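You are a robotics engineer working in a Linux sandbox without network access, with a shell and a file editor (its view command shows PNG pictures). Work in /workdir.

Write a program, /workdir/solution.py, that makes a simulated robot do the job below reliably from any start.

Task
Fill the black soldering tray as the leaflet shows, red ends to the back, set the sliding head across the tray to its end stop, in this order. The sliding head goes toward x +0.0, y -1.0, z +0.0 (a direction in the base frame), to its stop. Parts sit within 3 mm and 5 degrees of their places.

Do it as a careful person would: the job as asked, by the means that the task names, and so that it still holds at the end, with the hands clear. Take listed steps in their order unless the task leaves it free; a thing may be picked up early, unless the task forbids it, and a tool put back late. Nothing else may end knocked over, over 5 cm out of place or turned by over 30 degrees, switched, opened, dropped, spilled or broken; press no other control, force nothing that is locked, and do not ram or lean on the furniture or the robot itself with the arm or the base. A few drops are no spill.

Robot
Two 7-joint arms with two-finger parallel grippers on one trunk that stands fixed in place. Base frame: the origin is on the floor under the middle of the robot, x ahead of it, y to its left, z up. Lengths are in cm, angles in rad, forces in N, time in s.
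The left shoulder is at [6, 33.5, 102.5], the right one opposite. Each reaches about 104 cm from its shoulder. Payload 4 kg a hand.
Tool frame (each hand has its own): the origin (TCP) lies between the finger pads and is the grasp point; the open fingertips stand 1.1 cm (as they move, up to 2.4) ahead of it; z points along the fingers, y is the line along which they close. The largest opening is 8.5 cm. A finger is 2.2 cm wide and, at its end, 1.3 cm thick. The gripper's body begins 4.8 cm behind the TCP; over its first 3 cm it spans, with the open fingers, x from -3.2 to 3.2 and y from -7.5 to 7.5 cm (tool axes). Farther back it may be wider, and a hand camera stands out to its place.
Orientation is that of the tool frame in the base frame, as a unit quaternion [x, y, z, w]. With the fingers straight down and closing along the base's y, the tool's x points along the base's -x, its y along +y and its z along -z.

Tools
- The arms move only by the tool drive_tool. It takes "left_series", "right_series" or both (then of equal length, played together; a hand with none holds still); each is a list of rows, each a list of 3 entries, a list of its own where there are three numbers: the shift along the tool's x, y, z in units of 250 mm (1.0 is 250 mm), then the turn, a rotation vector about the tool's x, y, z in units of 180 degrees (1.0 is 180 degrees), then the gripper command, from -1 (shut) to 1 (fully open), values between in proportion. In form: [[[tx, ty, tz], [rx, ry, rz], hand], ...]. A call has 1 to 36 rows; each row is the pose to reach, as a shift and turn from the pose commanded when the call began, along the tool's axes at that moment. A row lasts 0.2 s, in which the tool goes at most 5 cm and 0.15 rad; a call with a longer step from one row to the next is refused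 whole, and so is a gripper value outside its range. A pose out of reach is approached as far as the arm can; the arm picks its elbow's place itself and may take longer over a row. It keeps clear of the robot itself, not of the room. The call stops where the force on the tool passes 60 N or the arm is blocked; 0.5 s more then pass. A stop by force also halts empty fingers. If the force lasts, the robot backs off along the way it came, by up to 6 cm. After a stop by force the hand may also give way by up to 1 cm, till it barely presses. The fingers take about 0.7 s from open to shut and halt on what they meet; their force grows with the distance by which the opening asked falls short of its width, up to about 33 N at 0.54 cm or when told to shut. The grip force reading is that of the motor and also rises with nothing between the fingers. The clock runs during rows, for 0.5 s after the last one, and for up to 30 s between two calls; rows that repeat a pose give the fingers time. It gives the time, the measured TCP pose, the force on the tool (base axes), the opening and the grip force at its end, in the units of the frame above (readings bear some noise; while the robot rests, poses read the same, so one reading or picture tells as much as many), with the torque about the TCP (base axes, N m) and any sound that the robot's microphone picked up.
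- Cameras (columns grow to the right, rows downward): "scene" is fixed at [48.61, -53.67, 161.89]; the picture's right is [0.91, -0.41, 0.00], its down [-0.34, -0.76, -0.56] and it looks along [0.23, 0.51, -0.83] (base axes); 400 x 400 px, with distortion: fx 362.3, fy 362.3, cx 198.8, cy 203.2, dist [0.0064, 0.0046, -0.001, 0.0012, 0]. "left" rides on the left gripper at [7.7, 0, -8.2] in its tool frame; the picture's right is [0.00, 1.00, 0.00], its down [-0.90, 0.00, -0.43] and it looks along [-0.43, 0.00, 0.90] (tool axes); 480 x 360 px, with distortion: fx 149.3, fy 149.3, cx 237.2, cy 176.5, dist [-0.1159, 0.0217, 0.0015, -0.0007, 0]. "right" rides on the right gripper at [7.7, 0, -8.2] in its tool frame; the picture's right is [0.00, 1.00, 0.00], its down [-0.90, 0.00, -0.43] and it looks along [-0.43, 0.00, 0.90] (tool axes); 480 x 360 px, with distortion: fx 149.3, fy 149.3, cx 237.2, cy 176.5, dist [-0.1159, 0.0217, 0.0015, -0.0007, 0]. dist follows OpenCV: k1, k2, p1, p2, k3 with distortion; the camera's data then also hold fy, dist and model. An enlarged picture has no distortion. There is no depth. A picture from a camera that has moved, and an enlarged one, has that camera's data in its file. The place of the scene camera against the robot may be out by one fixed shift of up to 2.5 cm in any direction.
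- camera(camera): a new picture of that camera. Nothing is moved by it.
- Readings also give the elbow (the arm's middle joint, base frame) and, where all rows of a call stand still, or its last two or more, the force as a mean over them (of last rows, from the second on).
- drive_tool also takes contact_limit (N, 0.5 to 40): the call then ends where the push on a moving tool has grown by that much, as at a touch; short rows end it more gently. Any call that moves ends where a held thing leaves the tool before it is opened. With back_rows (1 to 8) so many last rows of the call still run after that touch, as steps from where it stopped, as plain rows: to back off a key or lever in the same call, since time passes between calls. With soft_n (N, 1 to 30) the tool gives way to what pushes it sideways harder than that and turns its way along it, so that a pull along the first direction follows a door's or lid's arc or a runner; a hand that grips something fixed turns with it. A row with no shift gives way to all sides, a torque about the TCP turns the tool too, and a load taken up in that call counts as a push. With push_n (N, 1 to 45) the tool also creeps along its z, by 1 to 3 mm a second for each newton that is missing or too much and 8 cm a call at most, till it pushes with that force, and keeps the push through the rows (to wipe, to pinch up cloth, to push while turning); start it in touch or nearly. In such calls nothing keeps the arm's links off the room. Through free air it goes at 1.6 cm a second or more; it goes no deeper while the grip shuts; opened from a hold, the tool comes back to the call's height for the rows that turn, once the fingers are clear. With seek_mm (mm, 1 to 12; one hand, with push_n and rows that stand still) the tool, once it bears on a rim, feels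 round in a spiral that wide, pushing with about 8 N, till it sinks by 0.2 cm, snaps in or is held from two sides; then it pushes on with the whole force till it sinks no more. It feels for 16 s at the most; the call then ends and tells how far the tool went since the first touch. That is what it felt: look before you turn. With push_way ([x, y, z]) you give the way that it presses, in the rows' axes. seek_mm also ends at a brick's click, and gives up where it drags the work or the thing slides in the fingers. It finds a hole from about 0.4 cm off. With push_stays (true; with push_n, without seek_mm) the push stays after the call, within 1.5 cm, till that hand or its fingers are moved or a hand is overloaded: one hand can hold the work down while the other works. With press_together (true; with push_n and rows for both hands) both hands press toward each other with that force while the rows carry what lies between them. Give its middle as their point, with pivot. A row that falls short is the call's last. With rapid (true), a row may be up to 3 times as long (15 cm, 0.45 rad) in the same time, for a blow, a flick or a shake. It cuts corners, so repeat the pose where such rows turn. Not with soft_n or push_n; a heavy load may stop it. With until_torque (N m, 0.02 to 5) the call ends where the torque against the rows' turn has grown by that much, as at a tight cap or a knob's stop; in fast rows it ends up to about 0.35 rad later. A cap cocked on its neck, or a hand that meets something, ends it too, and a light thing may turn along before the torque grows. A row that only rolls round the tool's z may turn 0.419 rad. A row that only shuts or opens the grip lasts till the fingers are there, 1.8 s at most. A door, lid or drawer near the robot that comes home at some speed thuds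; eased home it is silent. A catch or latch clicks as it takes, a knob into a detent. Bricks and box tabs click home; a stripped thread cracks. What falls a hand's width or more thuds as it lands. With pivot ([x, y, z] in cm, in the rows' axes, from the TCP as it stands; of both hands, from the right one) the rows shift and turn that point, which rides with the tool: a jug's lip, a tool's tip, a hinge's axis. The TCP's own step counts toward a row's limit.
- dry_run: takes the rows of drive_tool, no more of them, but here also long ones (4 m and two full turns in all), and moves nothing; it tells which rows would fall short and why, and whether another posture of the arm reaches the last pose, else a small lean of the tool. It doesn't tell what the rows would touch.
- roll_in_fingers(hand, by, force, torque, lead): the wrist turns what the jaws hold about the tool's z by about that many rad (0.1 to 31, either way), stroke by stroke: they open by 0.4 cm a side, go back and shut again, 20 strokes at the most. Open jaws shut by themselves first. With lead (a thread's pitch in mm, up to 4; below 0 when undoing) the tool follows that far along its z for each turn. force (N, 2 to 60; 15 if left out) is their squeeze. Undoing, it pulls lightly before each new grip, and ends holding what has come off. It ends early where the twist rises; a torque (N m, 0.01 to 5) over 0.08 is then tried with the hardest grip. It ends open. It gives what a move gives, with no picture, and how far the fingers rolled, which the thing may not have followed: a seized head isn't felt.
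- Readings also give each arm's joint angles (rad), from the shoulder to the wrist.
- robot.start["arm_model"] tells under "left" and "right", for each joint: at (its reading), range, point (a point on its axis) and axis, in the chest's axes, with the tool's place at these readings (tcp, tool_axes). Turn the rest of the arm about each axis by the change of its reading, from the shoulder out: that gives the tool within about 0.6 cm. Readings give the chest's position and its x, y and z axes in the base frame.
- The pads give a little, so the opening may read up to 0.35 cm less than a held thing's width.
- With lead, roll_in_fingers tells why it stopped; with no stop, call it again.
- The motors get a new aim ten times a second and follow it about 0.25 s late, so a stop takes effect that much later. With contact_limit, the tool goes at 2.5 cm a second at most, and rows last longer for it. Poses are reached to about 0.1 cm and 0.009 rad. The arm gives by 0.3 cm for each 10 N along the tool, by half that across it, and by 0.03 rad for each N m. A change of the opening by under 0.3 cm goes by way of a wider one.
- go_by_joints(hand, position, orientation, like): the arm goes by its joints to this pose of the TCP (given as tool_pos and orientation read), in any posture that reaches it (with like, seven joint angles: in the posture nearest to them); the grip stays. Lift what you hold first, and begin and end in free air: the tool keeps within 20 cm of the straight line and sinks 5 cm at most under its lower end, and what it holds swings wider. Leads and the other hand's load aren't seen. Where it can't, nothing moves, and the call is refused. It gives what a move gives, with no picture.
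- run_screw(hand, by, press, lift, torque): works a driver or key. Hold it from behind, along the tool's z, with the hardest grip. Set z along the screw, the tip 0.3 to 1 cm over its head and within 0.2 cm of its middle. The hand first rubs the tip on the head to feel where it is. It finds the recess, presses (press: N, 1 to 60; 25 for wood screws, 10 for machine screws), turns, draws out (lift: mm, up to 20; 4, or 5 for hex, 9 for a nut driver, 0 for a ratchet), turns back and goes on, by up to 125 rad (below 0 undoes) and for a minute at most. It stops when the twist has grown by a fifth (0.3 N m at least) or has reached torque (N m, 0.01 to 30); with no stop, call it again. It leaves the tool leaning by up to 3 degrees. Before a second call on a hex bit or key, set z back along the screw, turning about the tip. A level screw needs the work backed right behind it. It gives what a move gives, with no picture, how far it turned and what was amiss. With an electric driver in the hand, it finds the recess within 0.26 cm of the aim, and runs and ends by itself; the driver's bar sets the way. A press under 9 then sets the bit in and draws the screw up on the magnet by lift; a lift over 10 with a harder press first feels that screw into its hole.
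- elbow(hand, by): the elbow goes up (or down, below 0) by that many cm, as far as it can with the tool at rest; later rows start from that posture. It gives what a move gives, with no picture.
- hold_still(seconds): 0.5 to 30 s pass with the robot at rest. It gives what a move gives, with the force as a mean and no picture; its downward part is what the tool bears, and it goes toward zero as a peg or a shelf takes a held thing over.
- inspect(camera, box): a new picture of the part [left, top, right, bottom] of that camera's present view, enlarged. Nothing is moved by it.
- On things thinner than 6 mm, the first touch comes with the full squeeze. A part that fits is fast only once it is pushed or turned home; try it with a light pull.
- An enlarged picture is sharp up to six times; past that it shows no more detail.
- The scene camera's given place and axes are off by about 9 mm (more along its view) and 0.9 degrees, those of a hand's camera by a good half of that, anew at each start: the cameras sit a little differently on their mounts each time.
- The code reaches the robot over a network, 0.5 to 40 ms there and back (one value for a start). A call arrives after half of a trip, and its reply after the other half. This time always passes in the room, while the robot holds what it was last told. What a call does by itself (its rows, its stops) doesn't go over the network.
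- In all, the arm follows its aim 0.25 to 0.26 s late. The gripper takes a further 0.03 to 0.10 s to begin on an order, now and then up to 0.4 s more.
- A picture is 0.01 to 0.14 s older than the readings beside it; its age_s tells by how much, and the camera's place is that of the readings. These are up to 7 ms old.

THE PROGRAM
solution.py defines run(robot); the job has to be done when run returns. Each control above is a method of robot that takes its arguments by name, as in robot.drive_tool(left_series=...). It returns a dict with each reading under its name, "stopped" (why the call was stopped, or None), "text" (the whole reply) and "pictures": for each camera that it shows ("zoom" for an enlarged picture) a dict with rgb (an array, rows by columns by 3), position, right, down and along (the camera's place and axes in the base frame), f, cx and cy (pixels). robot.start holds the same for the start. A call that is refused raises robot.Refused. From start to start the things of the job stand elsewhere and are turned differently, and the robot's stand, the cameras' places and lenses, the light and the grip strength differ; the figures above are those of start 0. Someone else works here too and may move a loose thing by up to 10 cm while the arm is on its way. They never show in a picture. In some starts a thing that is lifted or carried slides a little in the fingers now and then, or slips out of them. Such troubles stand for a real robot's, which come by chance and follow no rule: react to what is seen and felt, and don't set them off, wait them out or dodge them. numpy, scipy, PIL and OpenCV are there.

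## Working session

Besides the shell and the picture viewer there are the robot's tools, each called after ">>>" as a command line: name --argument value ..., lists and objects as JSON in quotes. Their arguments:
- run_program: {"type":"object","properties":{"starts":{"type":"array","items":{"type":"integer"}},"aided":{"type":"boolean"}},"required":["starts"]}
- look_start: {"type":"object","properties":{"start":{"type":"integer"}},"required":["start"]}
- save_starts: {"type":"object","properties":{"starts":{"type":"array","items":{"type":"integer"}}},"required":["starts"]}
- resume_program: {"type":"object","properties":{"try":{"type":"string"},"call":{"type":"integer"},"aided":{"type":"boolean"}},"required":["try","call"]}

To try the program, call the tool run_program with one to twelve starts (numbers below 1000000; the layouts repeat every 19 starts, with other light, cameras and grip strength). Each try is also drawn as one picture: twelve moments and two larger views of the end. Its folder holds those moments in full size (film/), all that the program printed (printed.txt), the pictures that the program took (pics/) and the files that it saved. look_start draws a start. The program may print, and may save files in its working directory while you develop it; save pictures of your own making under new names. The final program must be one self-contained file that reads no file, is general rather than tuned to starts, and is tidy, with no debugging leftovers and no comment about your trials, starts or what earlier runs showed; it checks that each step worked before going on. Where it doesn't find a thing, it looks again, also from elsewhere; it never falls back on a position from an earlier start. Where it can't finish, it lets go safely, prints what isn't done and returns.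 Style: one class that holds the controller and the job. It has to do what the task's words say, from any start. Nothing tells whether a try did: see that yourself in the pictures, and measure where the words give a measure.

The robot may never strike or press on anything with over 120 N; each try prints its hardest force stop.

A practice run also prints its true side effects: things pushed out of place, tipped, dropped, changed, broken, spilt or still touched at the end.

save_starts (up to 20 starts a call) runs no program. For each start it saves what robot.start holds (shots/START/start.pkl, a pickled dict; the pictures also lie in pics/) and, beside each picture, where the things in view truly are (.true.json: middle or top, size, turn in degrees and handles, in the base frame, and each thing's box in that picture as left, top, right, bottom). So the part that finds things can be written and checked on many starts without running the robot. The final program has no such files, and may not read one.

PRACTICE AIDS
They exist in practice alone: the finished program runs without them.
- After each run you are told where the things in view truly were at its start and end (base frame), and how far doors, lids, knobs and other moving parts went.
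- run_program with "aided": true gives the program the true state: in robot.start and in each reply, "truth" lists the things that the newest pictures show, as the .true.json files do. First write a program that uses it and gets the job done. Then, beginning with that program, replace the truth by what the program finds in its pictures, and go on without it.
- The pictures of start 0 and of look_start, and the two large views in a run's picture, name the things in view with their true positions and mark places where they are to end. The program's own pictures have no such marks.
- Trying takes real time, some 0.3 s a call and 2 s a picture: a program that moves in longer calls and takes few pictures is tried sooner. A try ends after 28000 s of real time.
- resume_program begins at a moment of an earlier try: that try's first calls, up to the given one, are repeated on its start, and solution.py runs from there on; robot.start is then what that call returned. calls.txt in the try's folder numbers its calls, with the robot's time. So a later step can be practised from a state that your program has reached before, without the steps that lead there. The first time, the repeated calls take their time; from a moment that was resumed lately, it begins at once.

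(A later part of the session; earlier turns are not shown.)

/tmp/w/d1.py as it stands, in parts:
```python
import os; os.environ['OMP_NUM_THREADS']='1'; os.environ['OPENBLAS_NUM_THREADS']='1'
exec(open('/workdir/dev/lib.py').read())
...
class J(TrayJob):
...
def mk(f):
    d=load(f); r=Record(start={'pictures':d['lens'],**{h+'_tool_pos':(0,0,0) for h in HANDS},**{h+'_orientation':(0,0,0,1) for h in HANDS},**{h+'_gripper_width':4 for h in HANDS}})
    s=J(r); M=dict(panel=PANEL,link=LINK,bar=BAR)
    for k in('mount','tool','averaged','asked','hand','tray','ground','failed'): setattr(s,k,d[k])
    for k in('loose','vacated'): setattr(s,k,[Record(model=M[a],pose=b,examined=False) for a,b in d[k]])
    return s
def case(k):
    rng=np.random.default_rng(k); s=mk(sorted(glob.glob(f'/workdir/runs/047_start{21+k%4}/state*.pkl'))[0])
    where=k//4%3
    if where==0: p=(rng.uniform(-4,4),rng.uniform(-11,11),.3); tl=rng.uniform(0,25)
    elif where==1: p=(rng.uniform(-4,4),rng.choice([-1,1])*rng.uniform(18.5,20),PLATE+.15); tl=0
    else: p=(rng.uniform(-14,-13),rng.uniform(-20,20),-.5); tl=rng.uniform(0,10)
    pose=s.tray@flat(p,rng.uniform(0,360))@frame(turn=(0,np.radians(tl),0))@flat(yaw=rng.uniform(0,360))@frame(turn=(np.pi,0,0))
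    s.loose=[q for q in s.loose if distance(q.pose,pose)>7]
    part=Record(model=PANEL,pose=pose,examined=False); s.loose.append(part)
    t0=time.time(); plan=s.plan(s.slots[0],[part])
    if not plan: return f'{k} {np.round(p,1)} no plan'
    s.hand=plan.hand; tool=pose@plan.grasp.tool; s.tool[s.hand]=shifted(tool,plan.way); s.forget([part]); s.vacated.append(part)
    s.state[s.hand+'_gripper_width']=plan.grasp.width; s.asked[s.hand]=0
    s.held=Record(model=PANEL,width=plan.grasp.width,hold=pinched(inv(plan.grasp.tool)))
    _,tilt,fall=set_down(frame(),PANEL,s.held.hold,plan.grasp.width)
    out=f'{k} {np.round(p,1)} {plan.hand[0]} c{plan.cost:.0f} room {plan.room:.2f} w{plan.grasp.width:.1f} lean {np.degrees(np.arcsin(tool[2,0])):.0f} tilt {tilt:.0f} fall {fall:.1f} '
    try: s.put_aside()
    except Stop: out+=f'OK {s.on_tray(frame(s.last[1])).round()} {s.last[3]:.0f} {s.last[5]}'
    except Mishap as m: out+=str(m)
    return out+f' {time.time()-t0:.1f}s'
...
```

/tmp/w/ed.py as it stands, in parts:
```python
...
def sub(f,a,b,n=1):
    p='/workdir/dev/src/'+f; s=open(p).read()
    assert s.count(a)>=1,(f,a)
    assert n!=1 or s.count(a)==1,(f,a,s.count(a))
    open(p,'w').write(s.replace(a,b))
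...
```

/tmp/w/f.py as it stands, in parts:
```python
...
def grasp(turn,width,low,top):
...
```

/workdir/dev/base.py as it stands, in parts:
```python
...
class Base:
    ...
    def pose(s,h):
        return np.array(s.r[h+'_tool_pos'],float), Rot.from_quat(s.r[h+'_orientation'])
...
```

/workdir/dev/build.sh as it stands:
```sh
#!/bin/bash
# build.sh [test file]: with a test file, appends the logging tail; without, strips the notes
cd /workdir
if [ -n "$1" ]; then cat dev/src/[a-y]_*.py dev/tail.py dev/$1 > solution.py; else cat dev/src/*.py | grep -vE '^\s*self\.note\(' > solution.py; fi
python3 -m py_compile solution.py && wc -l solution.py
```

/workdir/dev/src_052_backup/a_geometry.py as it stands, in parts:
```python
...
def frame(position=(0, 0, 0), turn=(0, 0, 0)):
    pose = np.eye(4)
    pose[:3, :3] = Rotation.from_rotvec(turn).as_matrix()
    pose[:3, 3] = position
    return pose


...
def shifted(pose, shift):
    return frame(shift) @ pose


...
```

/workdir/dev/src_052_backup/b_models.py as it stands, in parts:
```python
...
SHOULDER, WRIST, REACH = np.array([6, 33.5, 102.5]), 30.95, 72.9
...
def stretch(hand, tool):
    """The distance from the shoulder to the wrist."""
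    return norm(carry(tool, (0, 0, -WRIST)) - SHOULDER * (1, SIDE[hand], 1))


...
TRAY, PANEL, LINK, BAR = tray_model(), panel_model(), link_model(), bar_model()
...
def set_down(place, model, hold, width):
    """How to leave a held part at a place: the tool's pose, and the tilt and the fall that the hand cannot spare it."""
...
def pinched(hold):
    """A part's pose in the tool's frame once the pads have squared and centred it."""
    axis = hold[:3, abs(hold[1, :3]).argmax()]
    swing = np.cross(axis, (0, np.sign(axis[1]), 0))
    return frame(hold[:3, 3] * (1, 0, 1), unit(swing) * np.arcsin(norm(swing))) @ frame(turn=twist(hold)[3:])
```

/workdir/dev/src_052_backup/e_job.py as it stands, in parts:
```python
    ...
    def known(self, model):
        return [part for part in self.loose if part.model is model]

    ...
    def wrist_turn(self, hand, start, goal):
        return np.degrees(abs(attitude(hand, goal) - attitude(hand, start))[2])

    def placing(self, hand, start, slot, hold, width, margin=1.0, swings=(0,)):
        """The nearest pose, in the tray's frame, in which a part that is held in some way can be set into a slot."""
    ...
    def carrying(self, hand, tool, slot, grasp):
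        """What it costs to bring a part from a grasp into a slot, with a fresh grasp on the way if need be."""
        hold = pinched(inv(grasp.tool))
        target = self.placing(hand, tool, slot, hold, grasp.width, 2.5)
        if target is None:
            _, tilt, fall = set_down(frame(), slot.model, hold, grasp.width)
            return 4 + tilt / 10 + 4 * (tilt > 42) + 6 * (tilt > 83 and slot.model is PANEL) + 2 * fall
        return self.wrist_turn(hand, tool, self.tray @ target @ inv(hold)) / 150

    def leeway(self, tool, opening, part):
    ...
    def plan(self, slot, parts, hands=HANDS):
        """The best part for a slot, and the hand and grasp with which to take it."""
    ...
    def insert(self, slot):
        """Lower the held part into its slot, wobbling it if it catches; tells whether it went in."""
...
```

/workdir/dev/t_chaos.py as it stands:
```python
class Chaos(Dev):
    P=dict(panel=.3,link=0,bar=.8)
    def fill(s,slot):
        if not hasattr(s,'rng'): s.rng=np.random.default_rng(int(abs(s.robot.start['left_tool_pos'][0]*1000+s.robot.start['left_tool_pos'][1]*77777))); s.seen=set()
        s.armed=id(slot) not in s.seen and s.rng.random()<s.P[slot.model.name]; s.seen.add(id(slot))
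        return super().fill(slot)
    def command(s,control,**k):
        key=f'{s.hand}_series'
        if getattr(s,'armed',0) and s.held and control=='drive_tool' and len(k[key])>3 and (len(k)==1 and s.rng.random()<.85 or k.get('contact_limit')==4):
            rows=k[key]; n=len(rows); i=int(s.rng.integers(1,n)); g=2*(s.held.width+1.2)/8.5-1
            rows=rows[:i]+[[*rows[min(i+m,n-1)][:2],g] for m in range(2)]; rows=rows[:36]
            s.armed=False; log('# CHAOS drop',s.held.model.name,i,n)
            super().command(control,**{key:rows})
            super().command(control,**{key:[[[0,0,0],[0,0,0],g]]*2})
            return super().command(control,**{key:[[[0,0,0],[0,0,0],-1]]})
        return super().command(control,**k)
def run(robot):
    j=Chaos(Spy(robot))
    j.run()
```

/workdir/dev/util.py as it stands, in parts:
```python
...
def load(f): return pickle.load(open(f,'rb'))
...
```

```bash
cd /workdir; cat dev/lib.py | head -40; ls runs | tail -15; cat dev/lg5.sh; grep -h "PLAN" runs/052_start12[3-6]/log.txt | cut -c1-170 | head -70
```

```text
import glob,pickle,sys,os,time
exec(''.join(open(_f).read() for _f in sorted(glob.glob('/workdir/dev/src/[a-y]_*.py'))))
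np.set_printoptions(suppress=True,precision=3,linewidth=170)
def load(f): return pickle.load(open(f,'rb'))
def show(f,im): cv2.imwrite(f,np.ascontiguousarray(im[:,:,::-1]) if im.ndim==3 else im)
def mkview(pic,tool,mount,opening,hand=None):
    T=tool@mount
    return Record(rgb=pic['rgb'],hsv=cv2.cvtColor(cv2.GaussianBlur(pic['rgb'],(0,0),.7),cv2.COLOR_RGB2HSV),image=np.log(cv2.GaussianBlur(pic['rgb'].astype(np.float32),(0,0),.7)+20),focus=pic['f'],centre=np.array([pic['cx'],pic['cy']]),world=inv(T),eye=T[:3,3],tool=tool,screens=[(tool,gripper_boxes(opening))],opening=opening,hand=hand)
def oldview(f,mount=None):
    d=load(f); h=d['hand']; r=d['read']
    tool=frame(r[h+'_tool_pos'],Rotation.from_quat(r[h+'_orientation']).as_rotvec())
    return mkview(d['pic'],tool,MOUNT if mount is None else mount,r[h+'_gripper_width'],h)
def overlay(v,P,s=2,col=(255,0,255),im=None,r=20):
    if im is None: im=cv2.resize(v.rgb,None,fx=s,fy=s,interpolation=cv2.INTER_CUBIC)
    for u,w in (pixels(v,P)+.5)*s-.5:
        if abs(u)<5000 and abs(w)<5000: cv2.circle(im,(int(u*16),int(w*16)),r,col,-1,16,4)
    return im
def draw(v,model,T,s=2,col=(255,0,255),im=None,screens=()):
    e,n=shown_edges(v,model,T,screens); return overlay(v,carry(T,e[:,:3]),s,col,im)
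def wire(v,T,boxes,s=2,col=(255,0,255),im=None):
    if im is None: im=cv2.resize(v.rgb,None,fx=s,fy=s,interpolation=cv2.INTER_CUBIC)
    for b in boxes:
        C=np.array(list(product(b[0:2],b[2:4],b[4:6]))); uv=(pixels(v,carry(T,C))+.5)*s-.5
        for i in range(8):
            for k in (1,2,4):
                if not i&k and abs(uv[[i,i|k]]).max()<5000: cv2.line(im,tuple((uv[i]*16).astype(int)),tuple((uv[i|k]*16).astype(int)),col,1,16,4)
    return im
def tile(ims,cols):
    h=max(i.shape[0] for i in ims); w=max(i.shape[1] for i in ims)
    out=np.zeros((h*((len(ims)+cols-1)//cols),w*cols,3),np.uint8)
    for k,i in enumerate(ims): out[k//cols*h:k//cols*h+i.shape[0],k%cols*w:k%cols*w+i.shape[1]]=i
    return out
def yaw(T): return np.degrees(np.arctan2(T[1,0],T[0,0]))
def ortho(v,T,x0,x1,y0,y1,res=0.02,step=1):
    X,Y=np.meshgrid(np.arange(x1,x0,-res),np.arange(y1,y0,-res),indexing='ij')
    uv=pixels(v,carry(T,np.stack([X,Y,0*X],-1))).astype(np.float32)
    im=cv2.remap(v.rgb,uv[...,0],uv[...,1],cv2.INTER_CUBIC)
    xs=np.arange(np.floor(x1/step)*step,x0,-step); ys=np.arange(np.floor(y1/step)*step,y0,-step)
    for x in xs:
        r=int(round((x1-x)/res)); cv2.putText(im,f'{x:g}',(2,r+4),0,0.35,(255,0,255))
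051_start22
051_start23
051_start24
051_start25
051_start26
052_start123
052_start124
052_start125
052_start126
052_start127
052_start128
052_start129
052_start130
052_start131
052_start132
#!/bin/bash
# lg5.sh RUN FROM N: compact log from a pattern
awk "/$2/{f=1} f" /workdir/runs/$1/log.txt | head -$3 | sed -E "s/ q=\[[^]]*\]//; s/([0-9]\.[0-9][0-9])[0-9]+/\1/g; s/  */ /g; s/\[ /[/g; s/'contact_limit': /c/; s/, 'soft_n': / s/; s/stopped in row ([0-9]+).*/STOP \1/; s/ t=[0-9.]+ drive//" | cut -c1-${4:-150}
# PLAN left panel [55.817 10.769 75.498] cost 1.866 room 0.9 att [ -0. -10.  -4.] 3.6 4.8 [ 0.019 -0.018  4.2  ]
# PLAN left panel [55.163 -2.626 75.539] cost 1.951 room 0.9 att [ -1. -10.  -3.] 3.6 4.8 [-0.     0.042  4.2  ]
# PLAN right panel [54.829 -9.304 75.605] cost 2.42 room 0.9 att [ -1. -10.  -5.] 3.6 4.8 [-0.005  0.025  4.2  ]
# PLAN right panel [ 54.456 -15.982  75.545] cost 3.086 room 0.9 att [  0.  10. 177.] 3.6 4.8 [0.021 0.006 4.2  ]
# PLAN right panel [55.477  4.066 75.56 ] cost 3.67 room 0.9 att [  0.  10. 176.] 3.6 4.8 [-0.028  0.039  4.2  ]
# PLAN left panel [56.469 24.177 75.453] cost 3.177 room 0.9 att [ -0. -10.  -1.] 3.6 4.8 [0.001 0.008 4.2  ]
# PLAN left panel [56.809 30.887 75.515] cost 2.396 room 0.9 att [ -1. -10.  -3.] 3.6 4.8 [ 0.008 -0.     4.2  ]
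# PLAN left panel [56.131 17.447 75.543] cost 2.903 room 0.9 att [ -0. -10.  -2.] 3.6 4.8 [-0.019  0.012  4.2  ]
# PLAN left link [76.737 31.146 74.717] cost 3.814 room 0.9 att [ -0. -15.  -1.] 0.84 2.0 [0.  0.  4.2]
# PLAN left link [70.656 31.552 74.716] cost 3.479 room 0.9 att [ 10. -28.  19.] 0.84 2.0 [0.  0.  4.2]
# PLAN left link [66.054 34.729 74.646] cost 4.102 room 0.9 att [  4. -30.   8.] 0.84 2.0 [0.  0.  4.2]
# PLAN left link [84.639 29.463 74.769] cost 9.193 room 0.9 att [-27. -13. -65.] 1.4 2.7 [0.  0.  4.2]
# PLAN left link [80.557 31.952 74.649] cost 5.983 room 0.9 att [ 11. -28.  21.] 0.84 2.3 [0.  0.  4.2]
# PLAN right bar [ 66.446 -29.35   74.53 ] cost 4.184 room 0.9 att [  0.  15. 178.] 1.39 2.6 [0.  0.  4.2]
# PLAN right bar [ 74.954 -38.283  74.533] cost 3.558 room 0.9 att [ 4. -9. 23.] 1.39 2.6 [0.  0.  4.2]
# PLAN left panel [57.403 13.726 75.452] cost 1.822 room 0.9 att [ -0. -10.  -2.] 3.6 4.8 [ 0.021 -0.007  4.2  ]
# PLAN left panel [57.267  0.346 75.462] cost 1.775 room 0.9 att [ -0. -10.  -1.] 3.6 4.8 [0.026 0.007 4.2  ]
# PLAN right panel [57.209 -6.357 75.436] cost 2.293 room 0.9 att [ -1. -10.  -3.] 3.6 4.8 [0.011 0.009 4.2  ]
# PLAN right panel [ 57.135 -13.029  75.498] cost 2.974 room 0.9 att [  0.  10. 179.] 3.6 4.8 [0.01  0.002 4.2  ]
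# PLAN right panel [57.349  7.039 75.426] cost 4.043 room 0.9 att [  0.  10. 178.] 3.6 4.8 [ 0.006 -0.013  4.2  ]
# PLAN left panel [57.541 27.11  75.443] cost 3.278 room 0.9 att [  0. -10.   1.] 3.6 4.8 [0.014 0.007 4.2  ]
# PLAN left panel [57.64  33.862 75.445] cost 2.485 room 0.9 att [ -0. -10.  -1.] 3.6 4.8 [0.015 0.002 4.2  ]
# PLAN left panel [57.482 20.431 75.431] cost 2.967 room 0.9 att [  -0.   10. -180.] 3.6 4.8 [ 0.005 -0.004  4.2  ]
# PLAN left link [64.332 28.581 74.587] cost 3.634 room 0.9 att [  -3.   15. -167.] 0.84 2.0 [0.  0.  4.2]
# PLAN left link [63.679 33.426 74.621] cost 3.382 room 0.9 att [ -6. -29. -12.] 0.84 2.0 [0.  0.  4.2]
# PLAN left link [77.929 32.944 74.669] cost 4.479 room 0.9 att [ 13. -21.  31.] 0.84 2.0 [0.  0.  4.2]
# PLAN left link [86.438 28.95  74.632] cost 8.944 room 0.9 att [ -4. -27.  15.] 0.84 2.0 [0.  0.  4.2]
# PLAN left link [87.704 20.935 74.718] cost 33.756 room -0.299 att [-13. -23. -30.] None 8.5 [0.092 0.995 4.079]
# PLAN left link [87.799 20.911 74.654] cost 34.308 room -0.067 att [-26. -17.  -4.] 0.84 2.6 [-0.98   2.831  2.943]
# PLAN left link [87.606 20.476 74.65 ] cost 34.68 room -0.209 att [-12. -21. -30.] None 8.5 [0.  0.  4.2]
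# PLAN left link [87.794 20.529 74.609] cost 36.648 room -0.144 att [-13. -23. -30.] None 8.5 [0.  0.  4.2]
# PLAN left link [87.749 20.555 74.64 ] cost 39.632 room -0.07 att [-29. -18. -11.] 0.84 2.6 [-1.029  2.952  2.805]
# PLAN right bar [ 73.81  -29.126  74.486] cost 4.099 room 0.9 att [  2. -15.   8.] 1.39 2.6 [0.  0.  4.2]
# PLAN right bar [ 74.911 -37.097  74.509] cost 3.603 room 0.9 att [  2. -10.   9.] 1.39 2.6 [0.  0.  4.2]
# PLAN left panel [56.633 11.379 75.444] cost 1.814 room 0.9 att [-0. -9. -0.] 3.6 4.8 [0.067 0.006 4.199]
# PLAN left panel [56.779 -2.014 75.494] cost 1.804 room 0.9 att [  0. -10.   1.] 3.6 4.8 [-0.002 -0.002  4.2  ]
# PLAN right panel [56.857 -8.712 75.517] cost 2.311 room 0.9 att [ -0. -10.  -1.] 3.6 4.8 [0.021 0.008 4.2  ]
# PLAN right panel [ 57.015 -15.445  75.524] cost 3.001 room 0.9 att [ -0.  10. 180.] 3.6 4.8 [-0.027  0.007  4.2  ]
# PLAN right panel [56.71   4.674 75.461] cost 3.745 room 0.9 att [ -0.  10. 180.] 3.6 4.8 [-0.015  0.034  4.2  ]
# PLAN left panel [56.469 24.765 75.433] cost 3.211 room 0.9 att [  0. -10.   3.] 3.6 4.8 [0.027 0.005 4.2  ]
# PLAN left panel [56.44  31.626 75.458] cost 2.413 room 0.9 att [-0. -9.  1.] 3.6 4.8 [0.049 0.02  4.2  ]
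# PLAN left panel [56.551 18.079 75.442] cost 2.912 room 0.9 att [  -0.   10. -178.] 3.6 4.8 [0.012 0.005 4.2  ]
# PLAN left link [69.772 30.314 74.664] cost 3.744 room 0.9 att [ -0. -15.  -2.] 0.84 2.0 [0.  0.  4.2]
# PLAN left link [70.124 35.872 74.701] cost 3.386 room 0.9 att [-11. -28. -21.] 0.84 2.0 [0.  0.  4.2]
# PLAN left link [77.31  31.746 74.696] cost 4.035 room 0.9 att [  7. -29.  13.] 0.84 2.0 [0.  0.  4.2]
# PLAN left link [93.969 24.56  74.739] cost 7.703 room 0.9 att [ -6. -29. -12.] 0.84 2.6 [0.  0.  4.2]
# PLAN left link [93.773 24.642 74.664] cost 9.537 room 0.9 att [-10. -30.   1.] 0.84 2.2 [0.  0.  4.2]
# PLAN right bar [ 69.965 -29.245  74.395] cost 4.101 room 0.9 att [  3.  15. 170.] 1.39 2.6 [0.  0.  4.2]
# PLAN right bar [ 68.452 -36.453  74.378] cost 3.572 room 0.9 att [  1.  10. 175.] 1.39 2.6 [0.  0.  4.2]
# PLAN left panel [54.568  6.099 75.464] cost 2.393 room 0.9 att [  0. -10.   2.] 3.6 4.8 [-0.031  0.009  4.2  ]
# PLAN left panel [53.929 19.461 75.506] cost 2.227 room 0.9 att [  1. -10.   5.] 3.6 4.8 [ 0.015 -0.002  4.2  ]
# PLAN right panel [55.222 -7.305 75.42 ] cost 2.376 room 0.9 att [  0. -10.   3.] 3.6 4.8 [0.018 0.033 4.2  ]
# PLAN right panel [ 55.544 -13.973  75.471] cost 1.851 room 0.9 att [  0. -10.   1.] 3.6 4.8 [0.002 0.003 4.2  ]
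# PLAN right panel [ 55.966 -20.772  75.603] cost 2.885 room 0.9 att [  0. -10.   3.] 3.6 4.8 [-0.003  0.019  4.2  ]
# PLAN right panel [54.89  -0.601 75.464] cost 2.996 room 0.9 att [ -1.  10. 182.] 3.6 4.8 [-0.01  0.02  4.2 ]
# PLAN left panel [53.62  26.163 75.489] cost 2.778 room 0.9 att [  1. -10.   3.] 3.6 4.8 [ 0.024 -0.01   4.2  ]
# PLAN left panel [54.259 12.785 75.448] cost 2.857 room 0.9 att [  -0.   10. -176.] 3.6 4.8 [-0.003 -0.013  4.2  ]
# PLAN left link [70.109 33.872 74.689] cost 3.708 room 0.9 att [ -7. -13. -29.] 0.84 2.0 [0.  0.  4.2]
# PLAN left link [63.006 34.56  74.616] cost 3.43 room 0.9 att [ -7. -29. -13.] 0.84 2.0 [0.  0.  4.2]
# PLAN left link [85.161 32.035 74.695] cost 4.503 room 0.9 att [ 11. -22.  27.] 0.84 2.0 [0.  0.  4.2]
# PLAN left link [89.068 24.546 74.701] cost 11.649 room 0.9 att [ -4. -22. -10.] None 8.5 [0.  0.  4.2]
# PLAN left link [89.632 26.948 74.652] cost 8.509 room 0.9 att [-33. -23. -55.] 1.4 2.6 [0.  0.  4.2]
# PLAN left link [90.073 27.376 74.725] cost 7.778 room 0.9 att [ -2. -30.  -4.] 0.84 2.6 [0.  0.  4.2]
# PLAN right bar [ 65.294 -28.003  74.503] cost 4.142 room 0.9 att [  0. -15.   2.] 1.39 2.6 [0.  0.  4.2]
# PLAN right bar [ 72.876 -38.878  74.524] cost 3.593 room 0.9 att [  3. -10.  18.] 1.39 2.6 [0.  0.  4.2]
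```

```bash
cd /workdir; grep -n -A22 "PLAN left link \[93.969" runs/052_start125/log.txt | cut -c1-260; echo; grep -n -B1 -A16 "PLAN left link \[9" runs/052_start129/log.txt | cut -c1-260 | head -50
```

```text
389:# PLAN left link [93.969 24.56  74.739] cost 7.703 room 0.9 att [ -6. -29. -12.] 0.84 2.6 [0.  0.  4.2]
390-  [227] t=520.0 drive l n=1 p=[70.41, -4.04, 82.76] F=[-0.6, -0.2, -0.7] w=2.6 g=0.0 q=[-0.0, 1.3, -0.8, 0.9, 0.0, 0.9, 1.3]  
391-  [228] t=532.1 drive l n=32 p=[93.3, 24.66, 81.09] F=[-1.0, 0.3, 0.4] w=2.6 g=0.1 q=[0.0, 1.4, -0.2, 0.3, 0.1, 1.0, 0.1]  
392-  [229] look 79 sight left [94.  24.6 74.7] r=4.1
393-# sight 0.924 [ 0.161 -0.14  -0.078 -0.006  0.001 -0.001]
394-# room now 0.872 stretch 72.145
395-  [230] t=534.2 drive l n=18 p=[92.96, 24.82, 79.39] F=[1.5, 1.2, -0.7] w=2.6 g=0.0 q=[0.0, 1.4, -0.2, 0.3, 0.1, 0.9, 0.1] {'contact_limit': 4, 'soft_n': 30} stopped in row 8 (left hand): the force on the tool changed by as much as was asked; the commanded
396-  [231] t=535.3 drive l n=13 p=[93.22, 24.87, 79.35] F=[0.4, -0.4, -0.1] w=2.6 g=0.0 q=[0.0, 1.4, -0.2, 0.4, 0.1, 0.9, 0.1] {'contact_limit': 4, 'soft_n': 30} stopped in row 3 (left hand): the force on the tool changed by as much as was asked; the commande
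397-# approach left 2.467
398-  [232] t=536.7 drive l n=4 p=[93.27, 24.95, 81.05] F=[0.4, 0.9, -0.4] w=2.6 g=0.1 q=[0.0, 1.3, -0.2, 0.4, 0.1, 0.9, 0.1] {'contact_limit': 12, 'soft_n': 30} 
399-# MISHAP a link could not be gripped
400-# PLAN left link [93.773 24.642 74.664] cost 9.537 room 0.9 att [-10. -30.   1.] 0.84 2.2 [0.  0.  4.2]
401-  [233] t=541.2 drive l n=1 p=[93.34, 24.97, 81.07] F=[-0.4, -0.2, -0.1] w=2.2 g=0.1 q=[0.0, 1.3, -0.2, 0.4, 0.1, 0.9, 0.1]  
402-  [234] t=542.9 drive l n=5 p=[93.19, 24.98, 81.11] F=[0.9, -0.9, -0.2] w=2.2 g=0.0 q=[0.0, 1.3, -0.2, 0.4, 0.0, 0.9, -0.0]  
403-  [235] look 80 sight left [93.8 24.6 74.7] r=4.1
404-# sight 0.969 [ 0.075  0.048 -0.092  0.002 -0.008 -0.007]
405-# room now 1.079 stretch 71.857
406-  [236] t=547.2 drive l n=18 p=[93.17, 24.99, 77.04] F=[0.8, 0.1, 0.9] w=2.2 g=0.0 q=[0.0, 1.4, -0.2, 0.4, 0.0, 0.8, -0.0] {'contact_limit': 4, 'soft_n': 30} 
407-# approach left 0.018
408-  [237] t=548.3 drive l n=1 p=[93.18, 25.01, 77.09] F=[0.4, 0.2, 2.4] w=0.9 g=22.8 q=[0.0, 1.4, -0.2, 0.4, 0.0, 0.8, -0.0]  
409-  [238] t=550.7 drive l n=9 p=[93.0, 24.91, 81.2] F=[-0.3, -0.5, -0.1] w=0.9 g=23.0 q=[0.0, 1.3, -0.2, 0.4, 0.0, 0.9, -0.0] {'contact_limit': 12, 'soft_n': 30} 
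410-  [239] t=564.1 drive l n=36 p=[62.3, 9.27, 83.37] F=[-0.1, 0.8, -0.3] w=0.9 g=23.2 q=[-0.2, 1.0, -0.7, 1.3, 0.2, 0.8, 1.3]  
411-  [240] t=566.2 drive l n=8 p=[70.43, -10.7, 83.39] F=[0.8, 0.2, 0.7] w=0.9 g=22.9 q=[0.3, 1.3, -0.6, 0.5, 0.2, 1.2, 1.1]  

594-# FILL 10 link call 368 t 870.0
595:# PLAN left link [92.886 22.891 74.775] cost 4.844 room 0.9 att [-18. -30. -32.] 0.84 2.3 [0.  0.  4.2]
596-  [369] t=874.5 drive l n=1 p=[70.51, 1.69, 82.92] F=[-0.2, 0.5, 0.1] w=2.34 g=0.1 q=[0.0, 1.2, -0.7, 0.8, 0.2, 1.1, 1.2]  
597-  [370] t=885.1 drive l n=27 p=[92.1, 23.33, 81.18] F=[0.4, -0.5, -0.7] w=2.34 g=0.0 q=[-0.1, 1.3, -0.4, 0.5, 0.1, 0.8, 0.6]  
598-  [371] look 129 sight left [92.9 22.9 74.8] r=4.1
599-# sight 0.894 [-0.157  0.213 -0.094 -0.004 -0.009  0.015]
600-# room now 1.114 stretch 71.073
601-  [372] t=886.7 drive l n=18 p=[92.23, 23.35, 80.41] F=[1.1, -0.8, 0.0] w=2.34 g=0.1 q=[-0.1, 1.3, -0.4, 0.5, 0.1, 0.8, 0.6] {'contact_limit': 4, 'soft_n': 30} stopped in row 5 (left hand): the force on the tool changed by as much as was asked; the command
602-  [373] t=887.7 drive l n=16 p=[92.3, 23.21, 80.3] F=[1.7, 1.8, 0.1] w=2.34 g=0.0 q=[-0.1, 1.3, -0.4, 0.5, 0.1, 0.8, 0.6] {'contact_limit': 4, 'soft_n': 30} stopped in row 3 (left hand): the force on the tool changed by as much as was asked; the commanded 
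603-# approach left 3.417
604-  [374] t=888.6 drive l n=2 p=[92.38, 23.16, 81.22] F=[0.4, 0.1, 0.5] w=2.34 g=0.0 q=[-0.1, 1.3, -0.4, 0.5, 0.1, 0.8, 0.6] {'contact_limit': 12, 'soft_n': 30} 
605-# MISHAP a link could not be gripped
606-  [375] t=890.8 drive l n=8 p=[92.38, 23.16, 85.08] F=[0.4, 0.6, -0.1] w=2.34 g=0.0 q=[-0.1, 1.3, -0.4, 0.5, 0.1, 0.9, 0.6] {'contact_limit': 12, 'soft_n': 30} 
607:# PLAN left link [92.953 22.635 74.696] cost 7.319 room 0.812 att [-21. -30. -18.] 0.84 1.8 [-2.035  1.421  3.388]
608-  [376] t=897.6 drive l n=1 p=[92.39, 23.17, 85.06] F=[0.4, -0.1, 0.2] w=1.83 g=0.1 q=[-0.1, 1.3, -0.4, 0.5, 0.1, 0.9, 0.6]  
609-  [377] t=899.9 drive l n=7 p=[90.27, 24.75, 80.45] F=[0.5, -0.5, 1.1] w=1.83 g=0.1 q=[-0.2, 1.3, -0.5, 0.7, 0.0, 0.7, 0.4]  
610-  [378] look 130 sight left [93.  22.6 74.7] r=4.1
611-# sight 0.953 [ 0.139 -0.017 -0.068  0.003 -0.002 -0.002]
612-# room now 0.828 stretch 71.26
613-  [379] t=904.2 drive l n=18 p=[92.25, 23.26, 76.97] F=[0.0, -0.3, -0.7] w=1.83 g=0.0 q=[-0.1, 1.4, -0.4, 0.5, 0.0, 0.8, 0.4] {'contact_limit': 4, 'soft_n': 30} 
614-# approach left 0.002
615-  [380] t=905.1 drive l n=1 p=[92.25, 23.3, 77.06] F=[0.8, 0.1, 1.2] w=0.86 g=21.9 q=[-0.1, 1.4, -0.4, 0.5, 0.0, 0.8, 0.4]  
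616-  [381] t=907.4 drive l n=9 p=[90.17, 24.89, 80.32] F=[-0.6, -0.4, 0.5] w=0.86 g=22.0 q=[-0.2, 1.3, -0.4, 0.7, 0.0, 0.7, 0.4] {'contact_limit': 12, 'soft_n': 30} 
617-  [382] t=920.6 drive l n=36 p=[65.19, 2.13, 83.31] F=[0.0, -0.2, 0.2] w=0.83 g=21.9 q=[-0.1, 1.1, -0.8, 1.2, 0.1, 0.8, 1.2]  
618-  [383] t=922.1 drive l n=4 p=[70.4, -4.33, 83.09] F=[-0.4, 0.8, -0.6] w=0.83 g=21.7 q=[0.1, 1.2, -0.8, 0.8, 0.2, 1.0, 1.2]  
619-  [384] t=923.0 drive l n=2 p=[70.43, -4.22, 82.36] F=[0.3, 0.5, -0.1] w=0.83 g=21.8 q=[0.1, 1.3, -0.8, 0.8, 0.2, 1.0, 1.2] {'contact_limit': 4, 'soft_n': 30} 
620-  [385] look 131 look_at_slot left [70.5 -5.1 79.3] r=4.4
621-# local tray 0.982 [-0.03  -0.034  0.166  0.    -0.    -0.002]
622-# hold 0.789 [-0.005  0.023 -0.01  -0.002 -0.025 -0.001] [-0.696  0.023  2.323]
623-# wide hold 0.857 [ 0.094  0.038 -0.496  0.    -0.123 -0.   ]
```

```bash
cd /workdir; cat > /tmp/w/r1.py <<'EOF'
import os; os.environ['OMP_NUM_THREADS']='1'; os.environ['OPENBLAS_NUM_THREADS']='1'
src=open('/tmp/w/d1.py').read().split('def case')[0]; exec(src)
import re
def one(a):
    run,W=a; out=[]
    def carrying(self, hand, tool, slot, grasp):
        hold = pinched(inv(grasp.tool))
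        target = self.placing(hand, tool, slot, hold, grasp.width, 2.5)
        if target is None:
            _, tilt, fall = set_down(frame(), slot.model, hold, grasp.width)
            return 4 + tilt / 10 + 4 * (tilt > 42) + 6 * (tilt > 83 and slot.model is PANEL) + 2 * fall
        goal=self.tray @ target @ inv(hold)
        return self.wrist_turn(hand, tool, goal) / 150 + W*max(0,stretch(hand,shifted(goal,self.ABOVE))-REACH+5)
    J.carrying=carrying
    fs=sorted(glob.glob(f'/workdir/runs/{run}/state*.pkl'),key=lambda f:int(re.findall(r'state(\d+)',f)[0]))
    for f in fs:
        s=mk(f); fl=load(f)['filled']
        for x,y in zip(s.slots,fl): x.filled=y
        k=fl.index(False); slot=s.slots[k]
        p=s.plan(slot,s.known(slot.model))
        if not p: out.append(f'{k}:none'); continue
        tool=p.part.pose@p.grasp.tool; hold=pinched(inv(p.grasp.tool))
        t=s.placing(p.hand,tool,slot,hold,p.grasp.width,2.5) if p.grasp.width else None
        if t is None: out.append(f'{k}:{p.hand[0]} aside'); continue
        g=s.tray@t@inv(hold)
        out.append(f'{k}:{p.hand[0]} l{np.degrees(np.arcsin(g[2,0])):.0f} s{stretch(p.hand,shifted(g,s.ABOVE)):.1f}')
    return f'{run} {W} '+' | '.join(out)
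from multiprocessing import Pool
for o in Pool(2).map(one,[(f'052_start{n}',W) for n in (123,126,130) for W in (0,.3)],1): print(o)
EOF
time python3 /tmp/w/r1.py
```

```text
052_start123 0 0:l l10 s68.0 | 1:l l10 s70.6 | 2:r l10 s68.9 | 3:r l10 s66.6 | 4:r l10 s60.8 | 5:l l10 s68.5 | 6:l l10 s65.1 | 7:l l10 s72.6 | 8:l l15 s67.7 | 9:l l30 s66.9 | 10:l l30 s68.6 | 11:l aside | 12:r l15 s72.3 | 13:r l10 s67.5
052_start123 0.3 0:l l10 s68.0 | 1:l l15 s68.1 | 2:r l10 s68.9 | 3:r l10 s66.6 | 4:r l10 s60.8 | 5:l l10 s68.5 | 6:l l10 s65.1 | 7:l l10 s62.3 | 8:l l15 s67.7 | 9:l l30 s66.9 | 10:l l35 s67.8 | 11:l aside | 12:r l15 s72.3 | 13:r l10 s67.5
052_start126 0 0:l l10 s68.1 | 1:l l10 s70.7 | 2:r l10 s68.9 | 3:r l10 s66.5 | 4:r l10 s71.2 | 5:r l10 s63.3 | 6:l l10 s65.2 | 7:l l10 s62.4 | 8:l l15 s67.8 | 9:l l30 s67.0 | 10:l l25 s69.8 | 11:l aside | 12:r l15 s72.2 | 13:r l10 s67.5
052_start126 0.3 0:l l10 s68.1 | 1:l l15 s68.1 | 2:r l10 s68.9 | 3:r l10 s66.5 | 4:r l10 s60.7 | 5:r l10 s63.3 | 6:l l10 s65.2 | 7:l l10 s62.4 | 8:l l15 s67.8 | 9:l l30 s67.0 | 10:l l25 s69.8 | 11:l aside | 12:r l40 s68.6 | 13:r l10 s67.5
052_start130 0 0:l l10 s68.0 | 1:l l10 s70.7 | 2:r l10 s69.0 | 3:r l10 s66.7 | 4:r l10 s60.8 | 5:l l10 s68.5 | 6:l l10 s65.2 | 7:r l10 s69.7 | 8:l l15 s67.8 | 9:l l30 s66.9 | 10:l l30 s68.7 | 11:l aside | 12:r l15 s72.4 | 13:r l10 s72.6
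052_start130 0.3 0:l l10 s68.0 | 1:l l15 s68.2 | 2:r l10 s69.0 | 3:r l10 s66.7 | 4:r l10 s60.8 | 5:r l10 s63.3 | 6:l l10 s65.2 | 7:r l15 s67.4 | 8:l l15 s67.8 | 9:l l30 s66.9 | 10:l l30 s68.7 | 11:l aside | 12:r l40 s68.8 | 13:r l10 s67.6
real	2m52.428s
user	4m56.577s
sys	0m6.555s
```

```bash
cd /workdir; cat /tmp/w/ed.py; python3 - <<'EOF'
import sys; sys.path.insert(0,'/tmp/w')
from ed import *
sub('e_job.py' if 0 else '/workdir/dev/src/e_job.py','''        return self.wrist_turn(hand, tool, self.tray @ target @ inv(hold)) / 150
''','''        goal = self.tray @ target @ inv(hold)
        strain = max(0, stretch(hand, shifted(goal, self.ABOVE)) - REACH + 5) * (slot.model is PANEL)
        return self.wrist_turn(hand, tool, goal) / 150 + .3 * strain
''')
EOF
grep -n -A12 "def carrying" dev/src/e_job.py
```

```text
import sys
def sub(f,a,b,n=1):
    p='/workdir/dev/src/'+f; s=open(p).read()
    assert s.count(a)>=1,(f,a)
    assert n!=1 or s.count(a)==1,(f,a,s.count(a))
    open(p,'w').write(s.replace(a,b))
def between(f,a,b,new):
    p='/workdir/dev/src/'+f; s=open(p).read()
    i=s.index(a); j=s.index(b,i) if b else len(s)
    open(p,'w').write(s[:i]+new+s[j:])
132:    def carrying(self, hand, tool, slot, grasp):
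133-        """What it costs to bring a part from a grasp into a slot, with a fresh grasp on the way if need be."""
134-        hold = pinched(inv(grasp.tool))
135-        target = self.placing(hand, tool, slot, hold, grasp.width, 2.5)
136-        if target is None:
137-            _, tilt, fall = set_down(frame(), slot.model, hold, grasp.width)
138-            return 4 + tilt / 10 + 4 * (tilt > 42) + 6 * (tilt > 83 and slot.model is PANEL) + 2 * fall
139-        return self.wrist_turn(hand, tool, self.tray @ target @ inv(hold)) / 150
140-
141-    def leeway(self, tool, opening, part):
142-        """How far the open hand stays from everything but the part that it is after."""
143-        points = carry(tool, gripper_skin(opening))
144-        others = [(other.pose, other.model.boxes) for other in self.loose if other is not part]Traceback (most recent call last):
  File "<stdin>", line 3, in <module>
  File "/tmp/w/ed.py", line 3, in sub
    p='/workdir/dev/src/'+f; s=open(p).read()
                               ~~~~^^^
FileNotFoundError: [Errno 2] No such file or directory: '/workdir/dev/src//workdir/dev/src/e_job.py'
```

```bash
cd /workdir; python3 - <<'EOF'
import sys; sys.path.insert(0,'/tmp/w')
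from ed import *
sub('e_job.py','''        return self.wrist_turn(hand, tool, self.tray @ target @ inv(hold)) / 150
''','''        goal = self.tray @ target @ inv(hold)
        strain = max(0, stretch(hand, shifted(goal, self.ABOVE)) - REACH + 5) * (slot.model is PANEL)
        return self.wrist_turn(hand, tool, goal) / 150 + .3 * strain
''')
EOF
grep -n -A12 "def carrying" dev/src/e_job.py; sed -i 's/P=dict(.*/P=dict(panel=.2,link=.25,bar=.4)/' dev/t_chaos.py; head -3 dev/t_chaos.py; dev/build.sh t_chaos.py
```

```text
132:    def carrying(self, hand, tool, slot, grasp):
133-        """What it costs to bring a part from a grasp into a slot, with a fresh grasp on the way if need be."""
134-        hold = pinched(inv(grasp.tool))
135-        target = self.placing(hand, tool, slot, hold, grasp.width, 2.5)
136-        if target is None:
137-            _, tilt, fall = set_down(frame(), slot.model, hold, grasp.width)
138-            return 4 + tilt / 10 + 4 * (tilt > 42) + 6 * (tilt > 83 and slot.model is PANEL) + 2 * fall
139-        goal = self.tray @ target @ inv(hold)
140-        strain = max(0, stretch(hand, shifted(goal, self.ABOVE)) - REACH + 5) * (slot.model is PANEL)
141-        return self.wrist_turn(hand, tool, goal) / 150 + .3 * strain
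142-
143-    def leeway(self, tool, opening, part):
144-        """How far the open hand stays from everything but the part that it is after."""
class Chaos(Dev):
    P=dict(panel=.2,link=.25,bar=.4)
    def fill(s,slot):
1651 solution.py
```

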